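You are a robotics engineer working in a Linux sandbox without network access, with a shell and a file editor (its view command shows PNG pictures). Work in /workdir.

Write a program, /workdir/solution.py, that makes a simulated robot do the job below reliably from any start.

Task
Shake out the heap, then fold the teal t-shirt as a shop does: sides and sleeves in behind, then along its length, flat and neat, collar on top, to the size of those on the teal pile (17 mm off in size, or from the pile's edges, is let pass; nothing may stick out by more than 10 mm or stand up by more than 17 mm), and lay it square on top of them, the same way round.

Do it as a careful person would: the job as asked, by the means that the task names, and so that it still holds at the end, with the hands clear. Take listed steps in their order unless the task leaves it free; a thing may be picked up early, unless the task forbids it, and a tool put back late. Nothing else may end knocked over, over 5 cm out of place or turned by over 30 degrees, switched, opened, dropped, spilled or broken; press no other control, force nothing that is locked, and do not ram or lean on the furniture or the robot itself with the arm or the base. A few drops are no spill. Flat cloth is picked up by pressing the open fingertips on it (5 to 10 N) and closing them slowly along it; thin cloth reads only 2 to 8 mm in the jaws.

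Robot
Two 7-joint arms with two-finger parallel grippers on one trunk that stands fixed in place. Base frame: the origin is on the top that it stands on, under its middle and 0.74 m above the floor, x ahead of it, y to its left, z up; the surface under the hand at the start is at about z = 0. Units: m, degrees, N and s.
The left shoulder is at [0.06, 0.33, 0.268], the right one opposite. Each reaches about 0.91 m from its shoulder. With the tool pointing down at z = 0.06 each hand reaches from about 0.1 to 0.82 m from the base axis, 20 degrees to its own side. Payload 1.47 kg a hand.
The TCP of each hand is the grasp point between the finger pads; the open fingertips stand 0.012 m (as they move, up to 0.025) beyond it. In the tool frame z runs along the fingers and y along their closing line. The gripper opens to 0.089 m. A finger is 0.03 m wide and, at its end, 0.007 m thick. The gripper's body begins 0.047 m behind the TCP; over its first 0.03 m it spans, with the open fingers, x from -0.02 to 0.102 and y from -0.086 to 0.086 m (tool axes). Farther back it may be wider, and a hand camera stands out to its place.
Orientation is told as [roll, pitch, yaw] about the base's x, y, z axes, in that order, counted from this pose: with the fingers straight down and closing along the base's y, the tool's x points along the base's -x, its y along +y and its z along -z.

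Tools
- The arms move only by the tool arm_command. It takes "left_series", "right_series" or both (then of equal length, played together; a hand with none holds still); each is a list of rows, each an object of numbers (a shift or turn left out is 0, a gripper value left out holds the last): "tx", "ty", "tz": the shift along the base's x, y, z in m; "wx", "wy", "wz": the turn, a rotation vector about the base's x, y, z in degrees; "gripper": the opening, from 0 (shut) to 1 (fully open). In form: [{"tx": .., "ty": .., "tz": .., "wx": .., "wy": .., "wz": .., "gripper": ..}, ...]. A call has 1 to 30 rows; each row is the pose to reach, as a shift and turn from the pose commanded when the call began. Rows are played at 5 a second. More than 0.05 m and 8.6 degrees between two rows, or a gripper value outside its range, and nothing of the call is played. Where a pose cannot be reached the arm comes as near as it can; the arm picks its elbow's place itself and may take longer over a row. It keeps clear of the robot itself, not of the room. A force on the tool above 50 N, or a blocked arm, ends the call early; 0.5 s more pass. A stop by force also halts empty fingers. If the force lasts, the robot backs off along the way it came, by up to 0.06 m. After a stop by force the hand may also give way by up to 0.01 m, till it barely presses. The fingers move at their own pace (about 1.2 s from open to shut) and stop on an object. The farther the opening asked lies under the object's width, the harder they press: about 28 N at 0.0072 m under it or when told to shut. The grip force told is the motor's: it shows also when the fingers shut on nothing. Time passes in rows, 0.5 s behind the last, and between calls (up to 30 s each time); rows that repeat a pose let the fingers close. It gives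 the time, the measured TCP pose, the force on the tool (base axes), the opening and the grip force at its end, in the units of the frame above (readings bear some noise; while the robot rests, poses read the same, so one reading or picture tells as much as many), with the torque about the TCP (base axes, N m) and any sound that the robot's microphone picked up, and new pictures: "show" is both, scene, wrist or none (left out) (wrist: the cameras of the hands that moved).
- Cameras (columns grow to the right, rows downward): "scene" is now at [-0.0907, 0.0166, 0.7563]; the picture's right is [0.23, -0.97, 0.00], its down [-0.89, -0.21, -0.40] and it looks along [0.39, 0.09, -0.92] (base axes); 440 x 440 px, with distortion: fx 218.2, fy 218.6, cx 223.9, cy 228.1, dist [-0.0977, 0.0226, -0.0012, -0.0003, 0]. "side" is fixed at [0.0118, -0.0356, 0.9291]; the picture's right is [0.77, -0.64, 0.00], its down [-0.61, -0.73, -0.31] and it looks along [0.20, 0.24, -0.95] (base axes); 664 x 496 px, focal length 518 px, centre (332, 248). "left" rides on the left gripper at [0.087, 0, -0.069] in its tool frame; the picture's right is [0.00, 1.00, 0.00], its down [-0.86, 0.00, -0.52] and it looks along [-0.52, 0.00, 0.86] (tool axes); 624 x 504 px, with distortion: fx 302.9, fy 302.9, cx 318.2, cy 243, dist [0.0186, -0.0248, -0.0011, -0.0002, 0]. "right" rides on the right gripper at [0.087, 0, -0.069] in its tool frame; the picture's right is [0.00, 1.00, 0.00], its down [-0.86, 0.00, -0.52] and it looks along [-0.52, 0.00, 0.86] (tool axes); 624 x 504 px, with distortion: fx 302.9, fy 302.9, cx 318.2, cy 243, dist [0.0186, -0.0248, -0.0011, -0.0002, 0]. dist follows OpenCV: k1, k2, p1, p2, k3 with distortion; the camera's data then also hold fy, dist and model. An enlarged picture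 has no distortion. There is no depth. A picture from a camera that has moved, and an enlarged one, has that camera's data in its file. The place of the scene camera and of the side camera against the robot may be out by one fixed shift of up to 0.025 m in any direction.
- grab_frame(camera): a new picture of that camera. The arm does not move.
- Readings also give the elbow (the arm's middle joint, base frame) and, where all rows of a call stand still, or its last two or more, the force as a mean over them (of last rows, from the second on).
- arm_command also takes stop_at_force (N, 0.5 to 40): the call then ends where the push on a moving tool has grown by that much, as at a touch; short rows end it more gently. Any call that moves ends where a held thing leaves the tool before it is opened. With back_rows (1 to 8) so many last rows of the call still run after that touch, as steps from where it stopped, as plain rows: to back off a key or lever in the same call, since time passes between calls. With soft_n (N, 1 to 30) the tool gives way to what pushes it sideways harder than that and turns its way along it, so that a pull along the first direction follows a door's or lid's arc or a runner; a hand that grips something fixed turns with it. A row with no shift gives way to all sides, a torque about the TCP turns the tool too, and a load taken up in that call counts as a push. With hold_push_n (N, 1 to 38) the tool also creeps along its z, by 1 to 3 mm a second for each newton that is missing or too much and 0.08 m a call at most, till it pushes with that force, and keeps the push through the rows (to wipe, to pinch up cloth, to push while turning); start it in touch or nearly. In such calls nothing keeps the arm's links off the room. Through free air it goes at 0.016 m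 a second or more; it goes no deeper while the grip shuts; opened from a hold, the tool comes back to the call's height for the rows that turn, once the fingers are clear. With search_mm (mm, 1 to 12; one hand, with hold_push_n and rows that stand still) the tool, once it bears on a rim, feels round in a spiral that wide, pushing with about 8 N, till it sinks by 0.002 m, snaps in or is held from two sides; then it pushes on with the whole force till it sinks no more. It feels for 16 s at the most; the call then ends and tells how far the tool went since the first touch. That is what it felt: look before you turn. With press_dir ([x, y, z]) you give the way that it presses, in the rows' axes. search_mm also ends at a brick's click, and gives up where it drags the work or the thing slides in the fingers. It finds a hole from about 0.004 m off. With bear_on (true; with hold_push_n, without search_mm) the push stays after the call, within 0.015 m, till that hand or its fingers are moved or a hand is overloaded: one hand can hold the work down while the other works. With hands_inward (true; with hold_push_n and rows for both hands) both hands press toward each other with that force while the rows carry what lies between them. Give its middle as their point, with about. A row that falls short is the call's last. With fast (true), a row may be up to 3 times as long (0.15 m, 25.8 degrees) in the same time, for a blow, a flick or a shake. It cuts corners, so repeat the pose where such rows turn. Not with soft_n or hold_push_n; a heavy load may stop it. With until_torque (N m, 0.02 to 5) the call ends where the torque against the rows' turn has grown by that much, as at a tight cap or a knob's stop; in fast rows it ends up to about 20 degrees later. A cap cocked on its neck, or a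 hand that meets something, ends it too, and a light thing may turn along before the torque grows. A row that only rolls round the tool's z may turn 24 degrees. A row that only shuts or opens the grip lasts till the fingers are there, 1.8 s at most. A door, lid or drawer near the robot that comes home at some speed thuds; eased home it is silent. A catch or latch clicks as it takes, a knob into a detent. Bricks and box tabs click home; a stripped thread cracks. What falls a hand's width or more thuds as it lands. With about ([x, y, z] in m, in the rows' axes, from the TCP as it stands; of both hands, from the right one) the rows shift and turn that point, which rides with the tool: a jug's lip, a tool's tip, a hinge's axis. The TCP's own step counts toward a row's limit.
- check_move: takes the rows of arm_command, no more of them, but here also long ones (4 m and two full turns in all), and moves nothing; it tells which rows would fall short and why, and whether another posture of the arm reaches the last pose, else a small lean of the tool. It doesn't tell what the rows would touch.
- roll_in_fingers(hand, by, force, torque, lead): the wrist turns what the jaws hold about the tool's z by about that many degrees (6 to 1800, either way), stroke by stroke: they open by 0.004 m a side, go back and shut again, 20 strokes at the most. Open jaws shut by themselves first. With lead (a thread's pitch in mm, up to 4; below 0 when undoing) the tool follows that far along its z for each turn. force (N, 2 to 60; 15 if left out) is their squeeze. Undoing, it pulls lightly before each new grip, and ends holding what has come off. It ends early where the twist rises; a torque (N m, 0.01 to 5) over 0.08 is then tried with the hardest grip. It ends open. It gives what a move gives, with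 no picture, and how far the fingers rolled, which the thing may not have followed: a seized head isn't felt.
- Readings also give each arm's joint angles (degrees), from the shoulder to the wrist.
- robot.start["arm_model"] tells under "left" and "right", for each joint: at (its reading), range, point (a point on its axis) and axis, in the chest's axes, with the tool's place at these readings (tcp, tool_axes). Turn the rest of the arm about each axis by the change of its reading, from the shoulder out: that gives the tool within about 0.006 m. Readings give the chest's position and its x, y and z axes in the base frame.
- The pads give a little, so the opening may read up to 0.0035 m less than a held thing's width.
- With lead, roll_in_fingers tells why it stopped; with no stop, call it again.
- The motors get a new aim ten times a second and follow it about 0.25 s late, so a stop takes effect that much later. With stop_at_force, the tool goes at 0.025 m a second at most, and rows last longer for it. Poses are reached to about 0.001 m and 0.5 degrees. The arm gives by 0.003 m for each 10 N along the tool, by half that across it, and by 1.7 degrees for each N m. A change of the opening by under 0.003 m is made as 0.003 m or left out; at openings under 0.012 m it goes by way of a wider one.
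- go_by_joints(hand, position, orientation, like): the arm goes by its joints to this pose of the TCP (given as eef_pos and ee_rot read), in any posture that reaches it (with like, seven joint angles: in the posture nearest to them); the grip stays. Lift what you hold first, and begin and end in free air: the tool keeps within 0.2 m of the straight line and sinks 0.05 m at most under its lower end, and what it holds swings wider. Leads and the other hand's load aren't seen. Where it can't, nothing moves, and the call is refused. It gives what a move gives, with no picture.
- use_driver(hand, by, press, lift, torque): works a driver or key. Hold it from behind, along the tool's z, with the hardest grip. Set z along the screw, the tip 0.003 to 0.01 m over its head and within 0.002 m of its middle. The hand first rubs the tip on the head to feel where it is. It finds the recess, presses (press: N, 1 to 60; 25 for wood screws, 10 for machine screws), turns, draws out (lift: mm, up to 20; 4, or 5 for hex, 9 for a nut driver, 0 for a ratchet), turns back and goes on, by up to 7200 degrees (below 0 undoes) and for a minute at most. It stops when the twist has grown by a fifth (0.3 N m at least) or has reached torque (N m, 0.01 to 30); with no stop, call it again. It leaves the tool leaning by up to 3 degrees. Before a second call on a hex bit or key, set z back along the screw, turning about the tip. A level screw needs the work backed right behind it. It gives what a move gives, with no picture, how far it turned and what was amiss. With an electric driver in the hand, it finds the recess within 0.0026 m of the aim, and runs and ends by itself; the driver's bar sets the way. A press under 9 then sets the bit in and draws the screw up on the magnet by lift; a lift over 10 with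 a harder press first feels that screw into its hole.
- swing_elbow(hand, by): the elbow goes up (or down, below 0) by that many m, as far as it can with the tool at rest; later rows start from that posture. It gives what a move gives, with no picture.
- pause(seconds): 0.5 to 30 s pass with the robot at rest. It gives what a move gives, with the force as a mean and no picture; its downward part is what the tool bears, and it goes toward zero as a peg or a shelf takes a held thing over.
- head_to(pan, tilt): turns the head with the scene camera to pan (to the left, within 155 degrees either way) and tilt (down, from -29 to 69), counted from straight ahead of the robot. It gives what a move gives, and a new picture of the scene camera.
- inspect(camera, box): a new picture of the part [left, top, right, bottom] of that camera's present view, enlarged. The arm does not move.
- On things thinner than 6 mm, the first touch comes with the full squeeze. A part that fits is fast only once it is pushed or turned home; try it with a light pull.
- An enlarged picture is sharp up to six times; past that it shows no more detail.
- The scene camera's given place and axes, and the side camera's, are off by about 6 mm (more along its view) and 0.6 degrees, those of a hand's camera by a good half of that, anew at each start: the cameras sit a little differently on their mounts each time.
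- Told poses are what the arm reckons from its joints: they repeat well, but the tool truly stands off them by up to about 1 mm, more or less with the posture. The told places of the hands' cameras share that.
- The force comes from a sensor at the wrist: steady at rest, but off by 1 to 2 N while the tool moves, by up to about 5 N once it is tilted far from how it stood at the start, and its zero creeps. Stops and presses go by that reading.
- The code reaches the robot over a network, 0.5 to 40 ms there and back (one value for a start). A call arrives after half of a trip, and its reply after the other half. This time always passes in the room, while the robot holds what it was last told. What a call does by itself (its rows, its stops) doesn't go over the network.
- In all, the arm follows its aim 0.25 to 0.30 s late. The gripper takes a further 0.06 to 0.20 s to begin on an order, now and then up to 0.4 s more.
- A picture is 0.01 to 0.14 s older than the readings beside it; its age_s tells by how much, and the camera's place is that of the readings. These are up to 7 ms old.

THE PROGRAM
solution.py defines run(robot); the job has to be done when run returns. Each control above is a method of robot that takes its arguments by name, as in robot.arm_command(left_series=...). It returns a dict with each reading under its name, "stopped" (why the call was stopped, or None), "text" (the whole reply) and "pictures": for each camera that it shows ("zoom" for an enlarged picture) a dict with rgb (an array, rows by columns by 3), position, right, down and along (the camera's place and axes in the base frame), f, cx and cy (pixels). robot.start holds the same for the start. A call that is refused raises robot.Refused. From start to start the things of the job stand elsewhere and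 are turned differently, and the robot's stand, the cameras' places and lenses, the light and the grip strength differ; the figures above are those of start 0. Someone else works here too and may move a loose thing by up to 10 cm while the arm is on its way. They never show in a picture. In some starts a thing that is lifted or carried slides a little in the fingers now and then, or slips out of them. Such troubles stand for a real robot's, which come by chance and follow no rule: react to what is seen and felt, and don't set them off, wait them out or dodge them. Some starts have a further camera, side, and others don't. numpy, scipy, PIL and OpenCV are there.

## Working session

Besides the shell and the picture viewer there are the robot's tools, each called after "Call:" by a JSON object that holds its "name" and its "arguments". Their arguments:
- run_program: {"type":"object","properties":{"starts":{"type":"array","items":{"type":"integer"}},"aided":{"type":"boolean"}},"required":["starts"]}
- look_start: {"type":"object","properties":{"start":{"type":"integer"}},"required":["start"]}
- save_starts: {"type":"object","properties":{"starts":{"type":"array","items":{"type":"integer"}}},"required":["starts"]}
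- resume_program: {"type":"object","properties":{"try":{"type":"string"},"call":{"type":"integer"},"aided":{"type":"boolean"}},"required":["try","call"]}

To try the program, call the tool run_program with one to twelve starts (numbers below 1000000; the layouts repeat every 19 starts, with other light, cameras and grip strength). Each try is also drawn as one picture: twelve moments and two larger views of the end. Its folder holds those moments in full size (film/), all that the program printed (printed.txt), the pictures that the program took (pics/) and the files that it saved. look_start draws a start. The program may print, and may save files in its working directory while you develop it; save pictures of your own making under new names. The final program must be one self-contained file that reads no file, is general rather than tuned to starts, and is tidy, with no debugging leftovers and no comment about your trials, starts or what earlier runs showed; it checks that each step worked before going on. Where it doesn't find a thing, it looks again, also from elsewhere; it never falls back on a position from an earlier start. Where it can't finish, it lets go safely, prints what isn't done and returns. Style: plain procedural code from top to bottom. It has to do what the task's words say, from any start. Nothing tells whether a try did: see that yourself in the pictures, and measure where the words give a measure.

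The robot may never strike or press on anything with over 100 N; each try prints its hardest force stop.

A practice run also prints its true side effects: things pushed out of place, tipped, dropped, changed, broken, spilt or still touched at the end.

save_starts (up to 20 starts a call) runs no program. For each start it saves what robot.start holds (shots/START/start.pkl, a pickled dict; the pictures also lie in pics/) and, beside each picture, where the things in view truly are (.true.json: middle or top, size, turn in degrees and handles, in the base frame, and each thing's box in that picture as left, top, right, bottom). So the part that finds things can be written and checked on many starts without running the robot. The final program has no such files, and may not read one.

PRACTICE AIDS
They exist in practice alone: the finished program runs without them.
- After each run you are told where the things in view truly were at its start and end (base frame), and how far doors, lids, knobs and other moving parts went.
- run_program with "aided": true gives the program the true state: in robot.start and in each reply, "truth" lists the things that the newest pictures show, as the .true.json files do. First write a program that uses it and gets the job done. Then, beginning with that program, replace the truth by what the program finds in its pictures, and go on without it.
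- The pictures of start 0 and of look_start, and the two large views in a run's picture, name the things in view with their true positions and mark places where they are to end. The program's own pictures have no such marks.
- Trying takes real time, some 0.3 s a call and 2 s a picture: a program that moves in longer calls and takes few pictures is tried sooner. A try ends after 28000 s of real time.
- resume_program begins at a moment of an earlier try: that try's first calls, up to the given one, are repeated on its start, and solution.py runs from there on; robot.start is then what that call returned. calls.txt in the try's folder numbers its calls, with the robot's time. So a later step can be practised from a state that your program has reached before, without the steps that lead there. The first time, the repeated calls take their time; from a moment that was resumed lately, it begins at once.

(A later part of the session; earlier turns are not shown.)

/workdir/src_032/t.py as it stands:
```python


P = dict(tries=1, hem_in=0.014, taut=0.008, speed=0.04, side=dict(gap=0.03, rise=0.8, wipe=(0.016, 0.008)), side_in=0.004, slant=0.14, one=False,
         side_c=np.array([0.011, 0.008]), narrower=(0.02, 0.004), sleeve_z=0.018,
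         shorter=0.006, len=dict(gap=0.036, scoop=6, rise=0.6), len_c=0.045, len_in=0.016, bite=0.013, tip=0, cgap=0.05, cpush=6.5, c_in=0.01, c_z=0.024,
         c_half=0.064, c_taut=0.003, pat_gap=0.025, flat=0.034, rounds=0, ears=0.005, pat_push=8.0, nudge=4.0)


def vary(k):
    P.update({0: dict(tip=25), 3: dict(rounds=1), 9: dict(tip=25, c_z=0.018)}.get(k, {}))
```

```bash
cd /workdir; sed -n 641,940p src/d_job.py; cat src/t.py src/x_debug.py
```

```text
        lift[:, 2] = start[2] + LIFT[:, 1] * length
        way = np.vstack([lift, lay])[[0, 3, 6, 10, 14] if rough else slice(None)]
        half = P['c_half'] + P['c_taut'] * (way[:, 2:3] > 0.01)
        ways = [way + np.c_[side * S['sign'] * half * unit(way[:, 3] + 90), np.tile([0, 90.0, 0, 0], (len(way), 1))] for side in (1, -1)]
        room, ways = share_out(ways, keep=12 if rough else 30, orders=[HANDS], leans=STEADY_LEAN if rough else SLOW_LEAN)
        options.append((room - 1e-4 * tip, room, ways))
    return max(options, key=lambda option: option[0])[1:]


def slide(centre, heading, goal, turn, count):
    """Places and headings of a thing that slides on an arc to a goal while it turns evenly."""
    f = np.linspace(0, 1, count)
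    turn = np.asarray(turn, float)[..., None] + 1e-3
    chord = (goal - centre) @ [1, 1j]
    way = (np.exp(1j * np.radians(turn) * f) - 1) / (np.exp(1j * np.radians(turn)) - 1) * chord[..., None]
    return centre + np.stack([way.real, way.imag], -1), heading + turn * f


RIM = np.array([(a, b) for a in (-0.5, -0.25, 0, 0.25, 0.5) for b in (-0.5, -0.25, 0, 0.25, 0.5) if 0.5 in (abs(a), abs(b))])


def sliding_room(centres, headings, shirt):
    """The least room that the pile has on ways over the table, beside the folded shirt's middle."""
    up = unit(headings)[..., None, :]
    rim = centres[..., None, :] + RIM[:, :1] * S['pile']['length'] * up + RIM[:, 1:] * S['pile']['width'] * left_of(up)
    return np.minimum(obstacles(rim) + 0.02, norm(rim - shirt) - 0.15).min(-1)


# Where the open fingers push the pile, along and across it: astride a corner, or on an edge.
# With the shirt on top they keep off the corners of its thick end.
SIDES = ((1, 0), (-1, 0), (0, 1), (0, -1), (1, 1), (1, -1), (-1, 1), (-1, -1))
LADEN_SIDES = SIDES[:6]


def steering(side, start, goal, turn):
    """For pushes at one side: their direction and the fingers' place on the pile, and how far (degrees) they are from slipping."""
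    (centre, heading), corner = start, all(side)
    n = -normed(np.array(side, float))
    spot = np.array(side) * [S['pile']['length'] / 2, S['pile']['width'] / 2] + corner * FULL / 2 * n
    course = unit(angle(goal - centre) - heading - turn / 2)
    skew = np.abs(wrap(angle(course) - angle(n)))
    lever = dot(left_of(spot + corner * FULL / 2 * n), course) - 0.0064 * np.radians(turn) / (norm(goal - centre) + 1e-6)
    margin = np.minimum((35 if corner else 20) - skew, 500 * ((0.03 if corner else 0.06) - np.abs(lever)))
    return n, spot + np.clip(lever, -0.035, 0.035)[..., None] * left_of(n) * (not corner), margin


def shoving(places, headings, z, leans, cams):
    """The room, the hand and its stances for taking the front of the open fingers, from a little way back, through places at a height."""
    u, options = unit(headings), []
    for h, (rank, lean), cam in itertools.product(HANDS, enumerate(leans), cams):
        c, s = unit(lean)
        tips = places - (0.015 * c * (1 + min(6 * s, 1)) - 0.0125 * s) * u
        V = np.c_[tips, np.full(len(u), z - 0.0125 * c), headings, lean * u]
        V[:, 3] += stance(h, tips[0], 0, headings[0] + cam)[3] - headings[0]
        V = np.vstack([V[0] - np.r_[0.035 * u[0], 0, 0, 0, 0], V])
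        room = min(slack_alone(h, np.vstack([V, raised(V[[0, -1]], 0.11)])).min(), off_clutter(V[:, :2]).min() - 0.04)
        options.append((min(room, ENOUGH) - 0.001 * rank + 2e-5 * cam, room, h, V))
    return max(options, key=lambda option: option[0])[1:]


def pushing_way(sides, start, goal, turn):
    """The room, the hand and its stances for pushing the pile to a goal by its lowest shirt, with the fingertips just off the table."""
    centres, headings = slide(*start, goal, turn, 9)
    options = [(-1.0, -1.0, None, None)]
    for side in sides:
        n, spot, margin = steering(side, start, goal, turn)
        if margin > -6:
            room, h, V = shoving(centres + spot[0] * unit(headings) + spot[1] * unit(headings + 90), headings + angle(n), 0.003,
                                 (10.0, 6.0), (180.0, 0.0) if sides is SIDES else (180.0,))
            room = min(room, 0.002 * margin + 0.007)
            options.append((min(room, ENOUGH) + 3e-4 * min(margin, 15), room, h, V))
    return max(options, key=lambda option: option[0])[1:]


def pile_pose():
    return S['pile']['centre'], angle(S['pile']['up'])


def free_slides(around, shirt):
    """Places near a spot, and turns, to which the pile can slide without meeting anything."""
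    places = grid(around, 0.4, 0.02).reshape(-1, 2)
    places = places[(on_table(places) > 0.1) & (np.min([norm(places - base) for base in BASE.values()], 0) < 0.6)]
    turns = np.arange(-70.0, 71.0, 10.0)
    places, turns = np.repeat(places, len(turns), 0), np.tile(turns, len(places))
    rooms = sliding_room(*slide(*pile_pose(), places, turns, 7), shirt)
    free = rooms.min(1) > np.minimum(np.minimum(rooms[:, 0], rooms[:, -1]) - 0.003, 0.015)
    return places[free], turns[free], rooms[free, -1]


def landing(fold, e, length):
    """The nearest place, and the turn, at which both hands can lay the shirt on the pile, and from which it can be pushed back."""
    start = centre, heading = pile_pose()
    best = carrying_way(fold, e, length, centre, unit(heading))[0] + 0.012, centre, 0.0
    if best[0] > 0.016:
        return best[1:]
    places, turns, rooms = free_slides(centre, fold + length / 2 * e)
    reach = np.array([norm(places + k * length / 2 * unit(heading + turns) - base) for k in (1, -1) for base in BASE.values()])
    back = np.max([steering(side, (places, heading + turns), centre, -turns)[2] for side in LADEN_SIDES], 0)
    fit = (rooms > 0.015) & (reach.max(0) < 0.82) & (reach.min(0) > 0.17) & (back > 0)
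    efforts = 0.06 * norm(places - centre) + 1e-4 * np.abs(turns) - 3e-4 * np.minimum(back, 8)
    for k in np.flatnonzero(fit)[np.argsort(efforts[fit])]:
        if 0.02 - efforts[k] < best[0]:
            break
        room = pushing_way(SIDES, start, places[k], turns[k])[0]
        if room > 0.002:
            room = min(room, pushing_way(LADEN_SIDES, (places[k], heading + turns[k]), centre, -turns[k])[0])
            score = min(carrying_way(fold, e, length, places[k], unit(heading + turns[k]), True)[0], room + 0.008, 0.02) - efforts[k]
            best = max(best, (score, places[k], turns[k]), key=lambda option: option[0])
    return best[1:]


def shove(robot, h, way, felt):
    """Follows a pushing way. Over so many of its first stances the hand goes slowly, and eases off where it meets more than a light thing."""
    travel(robot, {h: raised(way[0], 0.11), OTHER[h]: resting(OTHER[h])}, FULL)
    S['seen'] = None
    glide(robot, {h: raised(way[0], 0.05)})
    forward, k = unit(angle(way[1, :2] - way[0, :2]) + way[:, 3] - way[0, 3]), 0
    for _ in range(4):
        try:
            past_slips(robot, *[{h: V, 'step': 0.02} for V in way[k:max(felt, k + 1)]], stop_at_force=10.0)
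            past_slips(robot, *[{h: V} for V in way[max(felt, k + 1):]], step=0.03)
            break
        except Halt:
            if S['aim'][h][2] > way[0, 2] + 0.005:
                break
            way, k = raised(way, 0.0005), min(norm(way[:, :2] - S['aim'][h][:2]).argmin() + 1, len(way) - 1)
            glide(robot, {h: S['aim'][h] - np.r_[0.005 * forward[k], 0, 0, 0, 0]})
    clear = S['aim'][h] - np.r_[0.015 * forward[norm(way[:, :2] - S['aim'][h][:2]).argmin()], 0, 0, 0, 0]
    past_slips(robot, {h: clear}, {h: raised(clear, 0.11)})


def push_pile(robot, sides, goal, turn):
    """Pushes the pile toward a goal and looks where it has come to lie. With the shirt on top it goes briskly, or the shirt would creep."""
    room, h, way = pushing_way(sides, pile_pose(), goal, turn)
    log('push', h, round(room, 3), np.round(goal, 3), round(turn), np.round(way[1], 3).tolist(), S['last']['time'])  #dbg
    S.setdefault('home', pile_pose())
    shove(robot, h, way, len(way) if sides is SIDES else 2)
    S['pile'] = find_pile(robot, [S['aim'][h][:2] + 0.145 * normed(S['aim'][h][4:])])


def fetch_pile(robot):
    """Brings the pile within reach of both hands, if it is not."""
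    _, o = see_shirt(robot, 'packet', z=0.012)
    fold, e, length, width = packet(o, S['e'])
    log('packet', round(length, 3), round(width, 3), 'fill', round(area(o) / length / width, 3), round(angle(e), 1))  #dbg
    if abs(length - S['pile']['length']) > 0.05 or abs(width - S['pile']['width']) > 0.06:
        raise Spoilt('the folded shirt is not of the pile\'s size')
    S['pile'], S['packet'] = find_pile(robot, [S['pile']['centre']]), (fold, e, length)
    for _ in range(4):
        goal, turn = landing(fold, e, length)
        if norm(goal - S['pile']['centre']) == 0 and turn == 0:
            return gauge_pile(robot)
        push_pile(robot, SIDES, goal, turn)
    raise Halt('the pile does not come within reach')


def carry(robot):
    """Lifts the folded shirt by its fold and lays it on the pile, collar first, which turns it face up."""
    fold, e, length = S['packet']
    room, ways = carrying_way(fold, e, length, S['pile']['centre'], S['pile']['up'])
    log('carry', round(room, 3), {h: (np.round(V[0], 3).tolist(), np.round(V[-1], 3).tolist()) for h, V in ways.items()})  #dbg
    legs = [dict(zip(ways, pair)) for pair in zip(*ways.values())]
    pinch(robot, legs[0], {h: e for h in HANDS}, P['cgap'], push=P['cpush'], least=0.0045)
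    glide(robot, *legs[1:-len(LAY)], step=0.035, turn=7.0)
    past_slips(robot, *legs[-len(LAY):-1], step=0.03)
    tell('down')  #dbg
    closeup(robot, 'left', 'down')  #dbg
    S['piled'] = True
    past_slips(robot, dict(legs[-2], gap=0.03, rows=4), dict(legs[-1], rows=3), {h: raised(V, HOVER) for h, V in legs[-1].items()})


def put_back(robot):
    """Pushes the pile back to where it lay."""
    for _ in range(4):
        (home, home_heading), (centre, heading) = S.get('home', pile_pose()), pile_pose()
        def astray(places, headings):
            return np.hypot(norm(places - home), 0.0015 * wrap(headings - home_heading))
        log('astray', round(astray(centre, heading), 3), np.round(centre - home, 3), round(wrap(heading - home_heading)))  #dbg
        if astray(centre, heading) < 0.033:
            return
        places, turns, rooms = free_slides(home, [9.0, 9.0])
        margins = np.max([steering(side, pile_pose(), places, turns)[2] for side in LADEN_SIDES], 0)
        misses = astray(places, heading + turns) - 0.0015 * np.minimum(margins, 8)
        fit = (margins > -2) & (rooms > min(sliding_room(home, home_heading, [9.0, 9.0]) - 0.01, 0.01))
        for k in np.flatnonzero(fit)[np.argsort(misses[fit])][:300]:
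            if pushing_way(LADEN_SIDES, pile_pose(), places[k], turns[k])[0] > 0.002:
                push_pile(robot, LADEN_SIDES, places[k], turns[k])
                break
    raise Halt('the pile is not back in its place')


def on_top(way):
    """The hand and its stances for following a way over the folded shirt, leaning as little as may be."""
    room, ways = share_out([way], spins=[(0.0, 90.0)], leans=STEADY_LEAN)
    if room < 0:
        raise Halt('the pile is out of reach')
    return next(iter(ways.items()))


def bumps(G, H, limit):
    """The places where cloth stands higher than a limit, the highest first."""
    H, spots = H.copy(), []
    while H.max() > limit and len(spots) < 9:
        spots.append(G[np.unravel_index(H.argmax(), H.shape)])
        H[norm(G - spots[-1]) < 0.04] = 0
    return np.array(spots)


def pat(robot, points, z, along):
    """Presses the cloth down at these places, as deep as takes a light push at the first."""
    h, spots = on_top(np.array([[*p, z, along, 0, 0] for p in points]))
    travel(robot, {h: raised(spots[0], 0.07), OTHER[h]: resting(OTHER[h])}, P['pat_gap'])
    S['seen'] = None
    press(robot, {h: spots[0]}, P['pat_push'], 2.5)
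    spots[:, 2] = S['aim'][h][2]
    legs = [leg for V in spots for leg in ({h: raised(V, 0.065)}, {h: raised(V, 0.02)}, {h: V, 'rows': 2}, {h: raised(V, 0.065)})]
    past_slips(robot, *legs[3:])


EDGES = np.array([180, 90, -90, 0])       # from the collar's direction: the fold, the two sides and the collar


def see_laid(robot):
    """The outline of the shirt on the pile, how far each of its points lies beyond the pile's four edges, and its heights over the pile."""
    pile = S['pile']
    pics, G, H = relief(robot, pile['view'], pile['centre'], pile['top'], pile['top'] + 0.07, 'piled')
    found = patches(opened(np.all([sample(pic, tealness(pic), G, pile['top'] + 0.02) > 0.06 for pic in pics], 0), 5), G)
    H = blur(H - pile['top'], 5) * ~grown(~filled(found[0], G), 25) if found else 0 * H
    outline(pics[0], G, H)  #dbg
    if np.sum(H > 0.016) < 15000:
        raise Spoilt('the shirt does not lie on the pile')
    over = (found[0] - pile['centre']) @ unit(angle(pile['up']) + EDGES).T - np.array([pile[key] for key in ('length', 'width', 'width', 'length')]) / 2
    log('laid: over', np.round(over.max(0), 3), 'top', round(H.max(), 3), S['last']['time'])  #dbg
    measure(robot)  #dbg
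    return found[0], over, G, H


def tuck(robot, o, over):
    """Pushes the cloth in where it hangs over. It springs back, so the shut fingers go well past the pile's edge."""
    worst, outs = over[:, :3].max(1), unit(angle(S['pile']['up']) + EDGES[over[:, :3].argmax(1)])
    for _ in range(3):
        k = worst.argmax()
        if worst[k] < 0.005:
            break
        spot = o[k] + ((o[norm(o - o[k]) < 0.035].mean(0) - o[k]) @ left_of(outs[k])) * left_of(outs[k])
        h, way = on_top(np.array([[*(spot + far * outs[k]), S['pile']['top'] + 0.011, angle(outs[k]) + 90, 0, 0] for far in (0.03, -min(2.2 * worst[k], 0.04))]))
        log('tuck', h, round(worst[k], 3), np.round(way[1], 3).tolist())  #dbg
        travel(robot, {h: raised(way[0], 0.07), OTHER[h]: resting(OTHER[h])}, 0.006)
        past_slips(robot, {h: way[0]}, {h: way[1], 'step': 0.012}, {h: way[1], 'rows': 2}, {h: way[0], 'step': 0.025}, {h: raised(way[0], 0.07)})
        worst[norm(o - o[k]) < 0.06] = 0


def neaten(robot):
    """Pats the shirt flat on the pile and pushes in what hangs over."""
    pats = tucks = 0
    while True:
        o, over, G, H = see_laid(robot)
        if over.max() > 0.05:
            raise Spoilt('the shirt hangs off the pile')
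        if tucks < 3 and over[:, :3].max() > (0.009 if tucks else 0.007):
            tuck(robot, o, over)
            tucks += 1
        elif pats < 3 and H.max() > (0.041 if pats else 0.038):
            pat(robot, bumps(G, H, 0.036), S['pile']['top'] + 0.02, angle(S['pile']['up']))
            pats += 1
        else:
            break


def work(robot):
    S.update(aim={}, model=robot.start['arm_model'], chest=robot.start['chest position'], edges=[], seen=None, drift=dict.fromkeys(HANDS, 0.0),
             fit=dict.fromkeys(HANDS, 0.0), mount={}, likely=[], piled=False)
    take_reading(robot.start, HANDS)
    survey(robot)
    S['place'] = work_place()
    steps = [spread, lay_by_hem, check_open, fold_first_side, fold_second_side, fold_length, fetch_pile, carry, neaten, put_back]
    k = failures = 0
    while k < len(steps) and failures < P['tries']:
        try:
            log('==', steps[k].__name__, S['last']['time'])  #dbg
            steps[k](robot)
            k += 1
        except (Halt, Spoilt) as why:
            log('!!', type(why).__name__, str(why)[:80])  #dbg
            failures += 1
            S['seen'] = None
            if isinstance(why, Spoilt):
                k = 0
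                if S['piled'] or 'home' in S: break  #dbg
            else:
                let_go(robot)
                if steps[k] is carry:
                    k += 1 if S['piled'] else -1
    travel(robot, {h: resting(h) for h in HANDS}, FULL)
    measure(robot, True)  #dbg


P = dict(tries=4, hem_in=0.014, taut=0.008, speed=0.04, side=dict(gap=0.03, rise=0.8, wipe=(0.016, 0.008)), side_in=0.004, slant=0.14,
         side_c=np.array([0.011, 0.008]), narrower=(0.017, 0.002), sleeve_z=0.018,
         shorter=0.014, len=dict(gap=0.036, scoop=6, rise=0.6, wipe=(0.018, 0.002)), len_c=0.045, len_in=0.016, bite=0.028, tip=25, cgap=0.05, cpush=6.5, c_in=0.01, c_z=0.027,
         c_half=0.066, c_taut=0.003, pat_gap=0.025, rounds=-1, pat_push=8.0)


def vary(k):
    pass


import time, traceback


def log(*a):
    with open('log.txt', 'a') as f:
        print(*a, file=f)


def remark(r):
    keys = ('time', 'left_', 'right_', 'chest', 'head pan', 'pictures')
    x = ' / '.join(l for l in r['text'].split('\n') if not l.startswith(keys) and 'joints allow' not in l and 'so far' not in l)
    if x:
        log('   >>', r['time'], x[:300], [(r[h + '_elbow'], r[h + '_eef_pos']) for h in HANDS] if r['stopped'] else '')


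def tell(tag, hands=HANDS):
    r = S['last']
    log(tag, 't', r['time'], *[
        f"| {h[0]} {np.round(r[h+'_eef_pos'],3).tolist()} F{r[h+'_wrist_force'][2]} gap {r[h+'_finger_gap']} q{[int(a) for a in r[h+'_joint angles']]}" for h in hands])


def truth(r):
    for t in r.get('truth', []) or []:
        if t['name'].startswith('folded') and t['centre'][2] > 0.02:
            log('    truth pile', t['centre'], t['yaw'])
            S.setdefault('T', {})['pile'] = t
        if t['name'] == 'teal t-shirt':
            S.setdefault('T', {})['tee'] = t
            log('    truth', {k: v for k, v in t.items() if k not in ('name', 'box', 'own_corners')})


def save(name, im):
    S['n'] = S.get('n', 0) + 1
    cv2.imwrite('m%02d_%s.png' % (S['n'], name), np.clip(im, 0, 255).astype('u1'))


def upright(im):
    return np.ascontiguousarray(np.swapaxes(im, 0, 1)[::-1, ::-1])


def keep(name, pic, o, z):
    G = grid(middle(o), 0.15, 0.001) if name == 'packet' else grid(middle(o), 0.3, 0.002)
    save(name, upright(sample(pic, pic['rgb'], G, z)[..., ::-1]))


def keep_relief(name, pics, G, H, low):
    rgb = sample(pics[0], pics[0]['rgb'], G, low + 0.02)
    col = cv2.applyColorMap(np.clip((H - low) / 0.05 * 255, 0, 255).astype('u1'), cv2.COLORMAP_JET)
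    found = patches(sample(pics[0], tealness(pics[0]), G, low + 0.015) > 0.06, G)
    if found:
        inside = filled(found[0], G)
        col[~inside] //= 4
        core = ~grown(~inside, 21)
        log('relief', name, 'median %.3f p95 %.3f p99.5 %.3f' % tuple(np.percentile(H[core] - low, [50, 95, 99.5])))
    if name != 'piled':
        save('r' + name, np.hstack([upright(rgb[..., ::-1])[20:-20, 20:-20], upright(col)[20:-20, 20:-20]]))


def outline(pic, G, H):
    p = S['pile']
    a = np.arange(-0.16, 0.1601, 0.001)
    Q = p['centre'] - a[:, None, None] * p['up'] - a[None, :, None] * left_of(p['up'])
    M = ((Q - G[0, 0]) / 0.001).astype('f4')
    rgb = np.ascontiguousarray(sample(pic, pic['rgb'], Q, p['top'] + 0.02)[..., ::-1].clip(0, 255).astype('u1'))
    col = cv2.applyColorMap(np.clip((H - 0.006) / 0.05 * 255, 0, 255).astype('u1'), cv2.COLORMAP_JET)
    col = cv2.remap(col, M[..., 0], M[..., 1], cv2.INTER_LINEAR)
    box = np.array([[x * p['width'] / 2, y * p['length'] / 2] for x, y in ((1, 1), (1, -1), (-1, -1), (-1, 1))])
    for im in (rgb, col):
        cv2.polylines(im, [np.round(160 - 1000 * box).astype('i4')], True, (0, 0, 255), 1)
    save('rpiled', np.hstack([rgb, col[:, 40:-40]]))


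def measure(robot, final=False):
    """Logs the true place of the shirt against the true pile."""
    if 'truth' not in robot.start or not S['piled']:
        return
    T = S.setdefault('T', {})
    if final:
        truth(robot.head_to(pan=float(angle(S['pile']['centre'] - S['head'][:2])), tilt=60.0))
    if 'pile' in T and 'tee' in T:
        c, a = np.array(T['pile']['centre'][:2]), T['pile']['yaw'] + 90.0
        F = np.c_[unit(a), unit(a + 90)]
        log('TRUE', 'final' * final, 'mid', np.round(1000 * (np.array(T['tee']['centre'][:2]) - c) @ F), np.round(1000 * (np.array(T['tee']['corners'])[:, :2] - c) @ F).astype(int).tolist(),
            'top', T['tee']['top_z'], 'pile seen off', np.round(1000 * (S['pile']['centre'] - c) @ F), round(wrap(angle(S['pile']['up']) - a), 1))


def closeup(robot, h, name):
    pic = robot.grab_frame(camera=h)['pictures'][h]
    save(name, pic['rgb'][60:440, 60:560, ::-1])


STARTS = {0: 0.3728, 1: 0.3552, 2: 0.3408, 3: 0.3995, 4: 0.3771, 5: 0.3693, 6: 0.4629, 7: 0.3525, 8: 0.3837, 9: 0.3892, 10: 0.3426, 11: 0.3935, 12: 0.3476, 13: 0.4137, 14: 0.477, 15: 0.4228, 16: 0.4168, 17: 0.3526, 18: 0.3707}


def which(robot):
    x = robot.start['left_eef_pos'][0]
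    return min(STARTS, key=lambda k: abs(STARTS[k] - x))


def run(robot):
    try:
        vary(which(robot))
        work(robot)
        tell('end')
    except Exception:
        log(traceback.format_exc())
```

```bash
cd /workdir; cat dev/e5.py dev/fake.py dev/brief.sh; ls runs | tail -30; for r in 036_start43; do sh dev/brief.sh $r 2>/dev/null | head -100; done
```

```text
import numpy as np, pickle, sys, time
g={}; exec(open('/workdir/solution.py').read(),g); globals().update(g); g['log']=lambda *a:0
np.set_printoptions(precision=3,suppress=True)
EA=[(unit(a),o,w) for a,o,w in ((0.,.72,'back'),(180.,.08,False),(-90.,.46,'end'))]
EB=[(unit(a),o,w) for a,o,w in ((45,1.05,'end'),(135,.41,'back'),(-135,.35,False),(-45,.4,False))]
PILES={0:((.129,.545),-15),3:((.089,.508),-5),9:((.147,.539),19),10:((.14,.526),-6),11:((.098,.528),-27),12:((.135,.53),0),14:((.134,.551),-4),15:((.132,.504),6),16:((.104,.534),31),5:((.044,.517),0),6:((.094,.557),-8),13:((.097,.555),16),17:((.198,.565),2),18:((.119,.527),-28),
 1:((.264,-.012),154),2:((.222,-.096),149),4:((.273,-.025),145),7:((.219,-.092),155),8:((.258,-.039),120)}
def setup(k):
    c,a=PILES[k]; A=c[1]>.3
    S['edges']=EA if A else EB; S['sign']=-1 if A else 1
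    S['pile']=dict(centre=np.array(c),up=unit(float(a)),length=.229,width=.189,top=.04)
    S['clutter']=norm(ROOM-[.28,.79])-.08 if A else np.ones(ROOM.shape[:2])
    return (np.array([.41,0]),unit(180.)) if A else (np.array([.49,.272]),unit(-10.))
if __name__=='__main__':
  for k in map(int,sys.argv[1:]):
    fold,e=setup(k); t=time.time(); c,a=S['pile']['centre'],angle(S['pile']['up'])
    goal,turn=landing(fold,e,.228)
    r0=carrying_way(fold,e,.228,c,unit(a))[0]; r=carrying_way(fold,e,.228,goal,unit(a+turn))[0]
    f=pushing_way(SIDES,(c,a),goal,turn); b=pushing_way(LADEN_SIDES,(goal,a+turn),c,-turn)
    print(k,'home room %.3f'%r0,goal,turn,'carry %.3f'%r,'fwd %.3f %s'%f[:2],None if f[2] is None else f[2][1],'back %.3f %s'%b[:2],'margins',[round(float(steering(s,(c,a),goal,turn)[2])) for s in SIDES],max((round(float(steering(s,(goal,a+turn),c,-turn)[2])),s) for s in LADEN_SIDES),'%.1fs'%(time.time()-t))
"""Stand-in robot with a flat painted world: catches Python errors and shows the planned room for each step."""
import pickle, json, glob, numpy as np, os, sys, cv2, time
from scipy.spatial.transform import Rotation as Rot
sys.path.insert(0,'/workdir/dev'); import geo
DOWN=np.diag([-1.,1,-1]); CELL=0.002; O=np.array([-0.5,-0.7]); N=900
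W=np.stack(np.meshgrid(O[0]+CELL*np.arange(N),O[1]+CELL*np.arange(N)),-1)
def poly(P): return cv2.fillPoly(np.zeros((N,N),'u1'),[np.round((np.array(P)-O)/CELL).astype('i4')],1)>0
NOISE=cv2.GaussianBlur(np.random.RandomState(0).randn(N,N).astype('f4'),(0,0),0.8)*0.1+1
PILE=cv2.imread('/workdir/runs/017_start12/m02_rpile.png')[:,:321,::-1]
class Fake:
    class Refused(Exception): pass
    def __init__(s,k,g):
        s.g=g; s.start=pickle.load(open(f'/workdir/shots/{k}/start.pkl','rb')); s.r=dict(s.start); s.t=0; s.lines=[]; s.calls=0
        for f in glob.glob(f'/workdir/shots/{k}/pics/*.true.json'):
            d=json.load(open(f)); d=d if isinstance(d,list) else d['things']
            for t in d:
                if t['name']=='teal t-shirt': s.tee=t
                if t['name'].startswith('folded') and t['centre'][2]>.02: s.pile=t
        if not hasattr(s,'pile'): s.pile=dict(centre=[0.12,0.52],yaw=-100)
        a,b=np.array(s.tee['own_corners'])[2:,:2]; s.line(a,b,0.02); s.ontop=None
    def line(s,a,b,x=0):
        u=(b-a)/np.linalg.norm(b-a); d=np.array([-u[1],u[0]]); a=a-x*u; b=b+x*u; m=(a+b)/2
        s.mask=poly([a+.02*d,m+.08*d,b+.02*d,b-.02*d,m-.08*d,a-.02*d])
    def shirt(s,m,e,flap):
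        d=np.array([-e[1],e[0]])
        H=[(0,.16),(.26,.162),(.25,.215 if flap else .195),(.33,.25 if flap else .205)]+([] if flap else [(.387,.13),(.432,.05),(.415,0.01)])
        s.mask=poly([m+a*e+b*d for a,b in H]+[m+a*e-b*d for a,b in H[::-1]])
        s.lines=[(m+.228*e+k*.05*d,m+.287*e+k*.16*d) for k in(1,-1)] if flap else []
    def fold(s,p,q):
        u=(q-p)/np.linalg.norm(q-p); c=(p+q)/2; t=(W-c)@u
        M=((W-2*t[...,None]*u-O)/CELL).astype('f4')
        s.mask=(t>0)&(s.mask|(cv2.remap(s.mask.astype('u1'),M[...,0],M[...,1],cv2.INTER_NEAREST)>0))
    def rep(s):
        s.calls+=1; s.r=dict(s.r,time=round(s.t,1),text='',stopped=None)
        for h in('left','right'):
            V=s.g['stance_of'](h,*s.pose(h)); s.r[h+'_elbow']=s.g['limbs'](h,V)[0][11]
        return s.r
    def pose(s,h): return np.array(s.r[h+'_eef_pos']),Rot.from_euler('xyz',s.r[h+'_ee_rot'],degrees=True).as_matrix()@DOWN
    def arm_command(s,fast=False,**kw):
        s.r=dict(s.r); g=s.g; path={}
        for h in('left','right'):
            rows=kw.get(h+'_series'); p,R0=s.pose(h)
            if not rows: path[h]=g['stance_of'](h,p,R0)[None]; continue
            assert len(rows)<=30
            a=np.array([[r.get(k,0) for k in('tx','ty','tz','wx','wy','wz')] for r in rows]); b=np.vstack([np.zeros(6),a]); m=3 if fast else 1
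            assert np.linalg.norm(np.diff(b[:,:3],axis=0),axis=1).max()<=0.05*m,('step',np.linalg.norm(np.diff(b[:,:3],axis=0),axis=1).max())
            R=Rot.from_rotvec(b[:,3:],degrees=True); assert np.degrees((R[1:]*R[:-1].inv()).magnitude()).max()<=8.6*m,'turn'
            path[h]=np.array([g['stance_of'](h,p+a[i,:3],R[i+1].as_matrix()@R0) for i in range(len(a))])
            q=np.array(s.r[h+'_joint angles'])
            for i in range(len(a)):
                for _ in range(3): q=q+g['joint_step'](h,q,p+a[i,:3],R[i+1].as_matrix()@R0)
            s.r[h+'_joint angles']=list(q)
            s.r[h+'_eef_pos']=list(p+a[-1,:3])
            s.r[h+'_ee_rot']=list((R[-1]*Rot.from_euler('xyz',s.r[h+'_ee_rot'],degrees=True)).as_euler('xyz',degrees=True))
            for r in rows:
                if 'gripper' in r: s.r[h+'_finger_gap']=max(r['gripper']*.089,.0035 if s.ontop is None else .005)
            n=len(rows)
        room=[g['slack'](h,path[h]).min() for h in path]+[g['apart'](*(g['limbs'](h,path[h])[0] for h in path)).min()]
        if min(room)<0.003: g['log']('      ROOM',np.round(room,3),s.t,[f.name for f in __import__('traceback').extract_stack()[-7:-2]])
        v=np.subtract(s.r['left_eef_pos'],s.r['right_eef_pos']); T=max(np.linalg.norm(v)-.45,0)*100*(s.r['left_finger_gap']<.01)*(s.r['right_finger_gap']<.01)
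        for h,k in(('left',-1),('right',1)):
            s.r[h+'_wrist_force']=k*T*v/np.linalg.norm(v)+[0,0,max(0,(.032 if s.ontop and s.r[h+'_finger_gap']>.08 else .005)-path[h][-1,2])*1800]
        if s.r['left_finger_gap']<.01 or s.r['right_finger_gap']<.01: s.held={h:path[h][-1] for h in path if s.r[h+'_finger_gap']<.01}
        s.t+=n*.2+.5
        return s.rep()
    def go_by_joints(s,hand,position,orientation,like=None):
        s.r=dict(s.r); s.r[hand+'_eef_pos']=position; s.r[hand+'_ee_rot']=orientation; s.r[hand+'_joint angles']=like; s.t+=3; return s.rep()
    def swing_elbow(s,hand,by):
        s.r=dict(s.r); q=np.array(s.r[hand+'_joint angles']); q[2]*=0.25
        for _ in range(30): q[[0,1,3,4,5,6]]+=s.g['joint_step'](hand,q,*s.pose(hand),[0,1,3,4,5,6])
        s.r[hand+'_joint angles']=list(q); s.t+=1.2; return s.rep()
    def grab_frame(s,camera):
        g=s.g; p,R=s.pose(camera); A=g['CAMERA_AXES']@R.T; eye=p+R@g['CAMERA']
        v,u=np.indices((504,624)); ray=((u-318)/303)[...,None]*A[0]+((v-243)/303)[...,None]*A[1]+A[2]
        def at(z): return eye[:2]+ray[...,:2]*((z-eye[2])/np.minimum(ray[...,2],-1e-3))[...,None]
        def look(im,z): M=((at(z)-O)/CELL).astype('f4'); return cv2.remap(im.astype('f4'),M[...,0],M[...,1],cv2.INTER_LINEAR)
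        tex=np.where(s.mask[...,None],[50,95,110],[160,125,85]).astype('u1')
        for a,b in s.lines: cv2.line(tex,*[tuple(map(int,np.round((x-O)/CELL))) for x in(a,b)],(35,70,80),1)
        rgb=look(tex*NOISE[...,None],0.003)
        up=g['unit'](s.pile['yaw']+90); Q=at(.036)-s.pile['centre'][:2]; a,b=Q@up,Q@g['left_of'](up)
        pile=cv2.remap(PILE,(166-b*1050).astype('f4'),(158-a*1020).astype('f4'),cv2.INTER_LINEAR)
        rgb=np.where(((abs(a)<.11)&(abs(b)<.09))[...,None],pile,rgb)
        return dict(pictures={camera:dict(rgb=rgb.clip(0,255).astype('u1'),position=eye,right=A[0],down=A[1],along=A[2],f=303.,cx=318.,cy=243.)})
    def head_to(s,**k): return dict(s.rep(),pictures=s.start['pictures'])
def main(k,sign):
    os.makedirs('/tmp/fk%d'%k,exist_ok=True); os.chdir('/tmp/fk%d'%k); os.system('rm -f *')
    g={}; exec(compile(open('/workdir/solution.py').read(),'/workdir/solution.py','exec'),g); F=Fake(k,g); old=dict(g)
    g['vary']=lambda k:(old['vary'](k),g['P'].update(v=int(os.environ.get('V',0))))
    faces=[sign<0,sign>0,sign>0]
    g['note_mount']=lambda h,pic:g['S']['mount'].update({h:np.zeros(3)})
    g['front_shows']=lambda *a:faces.pop(0)
    g['table_edges']=lambda *a:[(g['unit'](a),o,w) for a,o,w in(((0,.72,'back'),(180,.08,False),(-90,.46,'end')) if F.tee['centre'][0]<.3 else((45,1.05,'end'),(135,.41,'back'),(-135,.35,False),(-45,.4,False)))]
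    def lay(robot):
        old['spread'](robot); e=g['S']['e']; c=sum(V[:2] for V in F.held.values())/2; F.shirt(c-.28*e,e,True); F.lines=[]
    def see(robot,name='',**k):
        if name=='turned': F.line(*[V[:2] for V in F.held.values()],0.01)
        return old['see_shirt'](robot,name,**k)
    def drag(robot,sides,goal,turn):
        F.pile=dict(centre=goal,yaw=g['angle'](g['S']['pile']['up'])+turn*.8-90); old['push_pile'](robot,sides,goal,turn)
    def hem(robot):
        old['lay_by_hem'](robot); e=g['S']['e']; F.shirt(sum(V[:2] for V in F.held.values())/2-.02*e,e,False)
    def turn(robot,folds,**k):
        ok=old['turn_over'](robot,folds,**k)
        if ok and F.lines: F.shirt(F.m,F.e,False)
        elif ok: F.fold(*folds[0][:2])
        return ok
    def look(robot,points,height,hands=g['HANDS'],sway=0.0):
        if len(hands)==1:
            (V,)=F.held.values(); c=g['middle'](points); F.line(V[:2],V[:2]+(c-V[:2])*1.08)
        return old['look_from_above'](robot,points,height,hands,sway)
    def carry(robot):
        F.ontop=True; old['carry'](robot); F.mask[:]=False; g['S']['top']-=.03
    laid=[(.012,.03),(0,.045),(0,.03)]
    def see_laid(robot):
        pile=g['S']['pile']; _,G,H=g['relief'](robot,pile['view'],pile['centre'],.04,.06,'piled'); d,top=laid.pop(0)
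        rim=g['through'](np.array([(1,1),(1,-1),(-1,-1),(-1,1),(1,1)])*[.1145+d,.0945+d],.002); o=pile['centre']+rim[:,:1]*pile['up']+rim[:,1:]*g['left_of'](pile['up'])
        return o,(o-pile['centre'])@g['unit'](g['angle'](pile['up'])+g['EDGES']).T-[.1145,.0945,.0945,.1145],G,(top+.001*np.random.rand(*H.shape))*(g['off_pile'](G)<-.015)
    g.update(see_laid=see_laid,lay_by_hem=hem,spread=lay,see_shirt=see,push_pile=drag,turn_over=turn,look_from_above=look,carry=carry)
    t=time.process_time(); g['run'](F); print(open('log.txt').read(),'calls',F.calls,'cpu',time.process_time()-t)
if __name__=='__main__': main(int(sys.argv[1]),int(sys.argv[2]))
#!/bin/sh
# brief.sh RUN [regex]
for k in runs/$1_start*; do echo "--- $k"; grep -E "${2:-^(!!|laid: over|TRUE|packet|astray|push|tuck|strip|Trace|  File|[A-Za-z]*Error|   >>)}" $k/log.txt | cut -c1-${3:-170}; done
029_start18
029_start5
030_start11
030_start16
030_start18
030_start3
031_start19
031_start20
031_start21
031_start24
031_start35
032_start0
032_start12
032_start2
032_start3
032_start8
032_start9
033_start9
034_start9
035_start9
036_start38
036_start39
036_start41
036_start42
036_start43
036_start45
036_start46
036_start48
036_start51
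036_start52
--- runs/036_start43_start*
```

```bash
cd /workdir; grep -v truth runs/036_start43/log.txt | cut -c1-220 | tail -42; time python3 dev/e5.py 0 3 5 6 9 10 11 12 13 14 15 16 17 18
```

```text
packet 0.138 0.23 fill 0.644 -179.2
!! Spoilt the folded shirt is not of the pile's size
== spread 239.8
both ends: room 0.025 {'right': [0.21, 0.35, 0.0, 119.08, -14.58, 26.22], 'left': [0.21, 0.57, 0.0, 87.88, -0.37, -9.99]}
      elbow left 241.1 [0.396 0.384 0.37 ] [0.104 0.101 0.1  ]
      elbow left 242.4 [0.369 0.355 0.341] [0.104 0.101 0.1  ]
   press {'r': (0.0, 0.002), 'l': (20.9, 0.002)}
   press {'r': (4.1, -0.0023), 'l': (10.6, 0.008)}
   press {'r': (5.5, -0.0033), 'l': (8.3, 0.0105)}
   press {'r': (6.8, -0.0036), 'l': (6.2, 0.0118)}
pinched t 253.4 | r [0.204, 0.356, 0.029] F7.7 gap 0.0 q[50, 53, 29, 89, 0, 22, -54] | l [0.211, 0.557, 0.04] F5.4 gap 0.0084 q[-161, 62, 92, 155, -64, 68, 75]
   press {'r': (0.2, 0.002)}
   press {'r': (4.4, -0.0027)}
   press {'r': (5.7, -0.0042)}
pinched t 260.4 | r [0.207, 0.362, 0.031] F6.1 gap 0.0 q[50, 53, 29, 87, 0, 23, -53]
   press {'r': (2.0, 0.002)}
   press {'r': (4.3, -0.0013)}
   press {'r': (6.3, -0.0033)}
   press {'r': (6.2, -0.0043)}
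pinched t 268.6 | r [0.208, 0.367, 0.032] F8.0 gap 0.0 q[52, 53, 28, 86, 2, 22, -54]
!! Halt the fingers did not get hold of the cloth
== spread 278.7
      elbow left 280.1 [0.385 0.414 0.443] [0.16  0.137 0.117]
      elbow left 281.4 [0.226 0.266 0.307] [0.16  0.137 0.117]
      elbow left 282.4 [0.352 0.39  0.427] [0.117 0.097 0.081]
      elbow left 283.4 [0.317 0.357 0.397] [0.117 0.097 0.081]
      elbow left 284.6 [0.426 0.46 ] [0.081 0.07 ]
      elbow left 285.5 [0.415 0.45 ] [0.081 0.07 ]
both ends: room 0.025 {'left': [0.21, 0.56, 0.0, 90.51, 0.09, -10.0], 'right': [0.22, 0.37, 0.0, 98.83, -3.07, 19.76]}
   press {'l': (17.8, 0.002), 'r': (4.3, 0.002)}
   press {'l': (7.1, 0.008), 'r': (5.3, 0.0011)}
pinched t 299.6 | l [0.209, 0.548, 0.036] F7.8 gap 0.0092 q[-162, 67, 92, 157, -68, 71, 80] | r [0.226, 0.379, 0.033] F3.7 gap 0.0036 q[57, 56, 24, 76, -19, 32, -15]
stretch 0.14 8.0
lettering 0.04
change hands: room 0.016 ('left', 'right') {'left': [0.59, 0.0, 0.01, -31.91, 0.0, -0.0], 'right': [0.19, 0.0, 0.01, 68.5, 0.0, 0.0]} 307.0
   >> 308.4 stopped in row 4 (right hand): the held thing left the tool; the commanded pose is now the measured one [([0.0851, 0.376, 0.561], [0.4515, 0.1615, 0.3591]), ([-0.0039, -0.33, 0.5589], [0.328, -0.171, 0.3609])
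!! Slip [{'left': array([ 0.45888302,  0.16629832,  0.33      , 50.89689752,  0.        
      elbow left 314.8 [0.097 0.115 0.132] [0.193 0.199 0.204]
      elbow left 316.4 [0.015 0.021 0.028] [0.193 0.199 0.204]
      elbow left 318.4 [0.151 0.151 0.151] [0.225 0.225 0.225]
      elbow left 319.5 [0.106 0.106 0.106] [0.225 0.225 0.225]
end t 320.6 | l [0.377, 0.512, 0.225] F0.2 gap 0.0888 q[-166, 31, 141, 141, -22, 60, 19] | r [0.424, -0.349, 0.225] F0.0 gap 0.0888 q[-13, -24, 9, 141, 4, 57, -3]
0 home room -0.277 [0.429 0.345] 0.0 carry 0.018 fwd 0.020 left [  0.051   0.651  -0.009 120.      5.     -8.66 ] back 0.010 left margins [-141, 1, -51, -89, -81, -119, 8, -29] (8, (1, -1)) 5.4s
3 home room -0.266 [0.469 0.208] -50.0 carry 0.014 fwd 0.004 left [ -0.006   0.599  -0.009 130.      6.428  -7.66 ] back 0.005 left margins [-152, 12, -62, -78, -92, -108, -2, -18] (12, (1, 0)) 2.7s
5 home room -0.267 [0.444 0.297] -40.0 carry 0.010 fwd 0.005 left [ -0.058   0.599  -0.009 135.      7.071  -7.071] back -0.006 left margins [-151, 11, -61, -79, -91, -109, -1, -19] (11, (1, 0)) 2.1s
6 home room -0.269 [0.434 0.337] -10.0 carry 0.019 fwd 0.020 left [  0.004   0.653  -0.009 127.      6.018  -7.986] back 0.007 left margins [-140, 0, -50, -90, -80, -120, 10, -30] (8, (1, -1)) 6.9s
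9 home room -0.277 [0.467 0.319] -40.0 carry 0.025 fwd 0.011 left [  0.023   0.584  -0.009 154.      8.988  -4.384] back 0.024 left margins [-126, -14, -36, -104, -66, -134, 8, -44] (10, (1, -1)) 3.4s
10 home room -0.262 [0.46  0.306] -20.0 carry 0.025 fwd 0.022 left [  0.047   0.619  -0.009 129.      6.293  -7.771] back 0.010 left margins [-141, 1, -51, -89, -81, -119, 9, -29] (5, (1, -1)) 6.7s
11 home room -0.274 [0.458 0.228] -10.0 carry 0.025 fwd 0.003 left [  0.044   0.648  -0.009 108.      3.09   -9.511] back -0.022 left margins [-152, 12, -62, -78, -92, -108, -2, -18] (12, (1, 0)) 5.0s
12 home room -0.262 [0.455 0.35 ] -20.0 carry 0.016 fwd 0.023 left [  0.033   0.612  -0.009 135.      7.071  -7.071] back 0.008 left margins [-141, 1, -51, -89, -81, -119, 9, -29] (6, (1, -1)) 6.1s
13 home room -0.261 [0.397 0.355] -30.0 carry 0.011 fwd 0.007 left [ -0.024   0.606  -0.009 151.      8.746  -4.848] back -0.001 left margins [-125, -15, -35, -105, -65, -135, 9, -45] (12, (1, -1)) 6.4s
14 home room -0.259 [0.454 0.331] -20.0 carry 0.014 fwd 0.028 left [  0.038   0.64   -0.009 131.      6.561  -7.547] back 0.006 left margins [-139, -1, -49, -91, -79, -121, 11, -31] (6, (1, -1)) 8.9s
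15 home room -0.254 [0.452 0.244] -60.0 carry 0.017 fwd 0.015 left [  0.022   0.575  -0.009 141.      7.771  -6.293] back 0.017 left margins [-145, 5, -55, -85, -85, -115, 5, -25] (5, (1, 0)) 3.6s
16 home room -0.310 [0.484 0.354] -60.0 carry 0.012 fwd 0.007 left [ -0.026   0.552  -0.009 166.      9.703  -2.419] back 0.016 left margins [-134, -6, -44, -96, -74, -126, 10, -36] (4, (1, -1)) 3.6s
17 home room -0.249 [0.398 0.305] -20.0 carry 0.021 fwd 0.014 left [  0.093   0.644  -0.009 137.      7.314  -6.82 ] back 0.030 left margins [-116, -24, -26, -114, -56, -144, 5, -54] (12, (1, -1)) 2.8s
18 home room -0.276 [0.419 0.307] 0.0 carry 0.004 fwd 0.004 left [  0.067   0.648  -0.009 107.      2.924  -9.563] back -0.013 left margins [-152, 12, -62, -78, -92, -108, -2, -18] (12, (1, 0)) 6.5s
real	1m10.826s
user	1m8.643s
sys	0m3.743s
```

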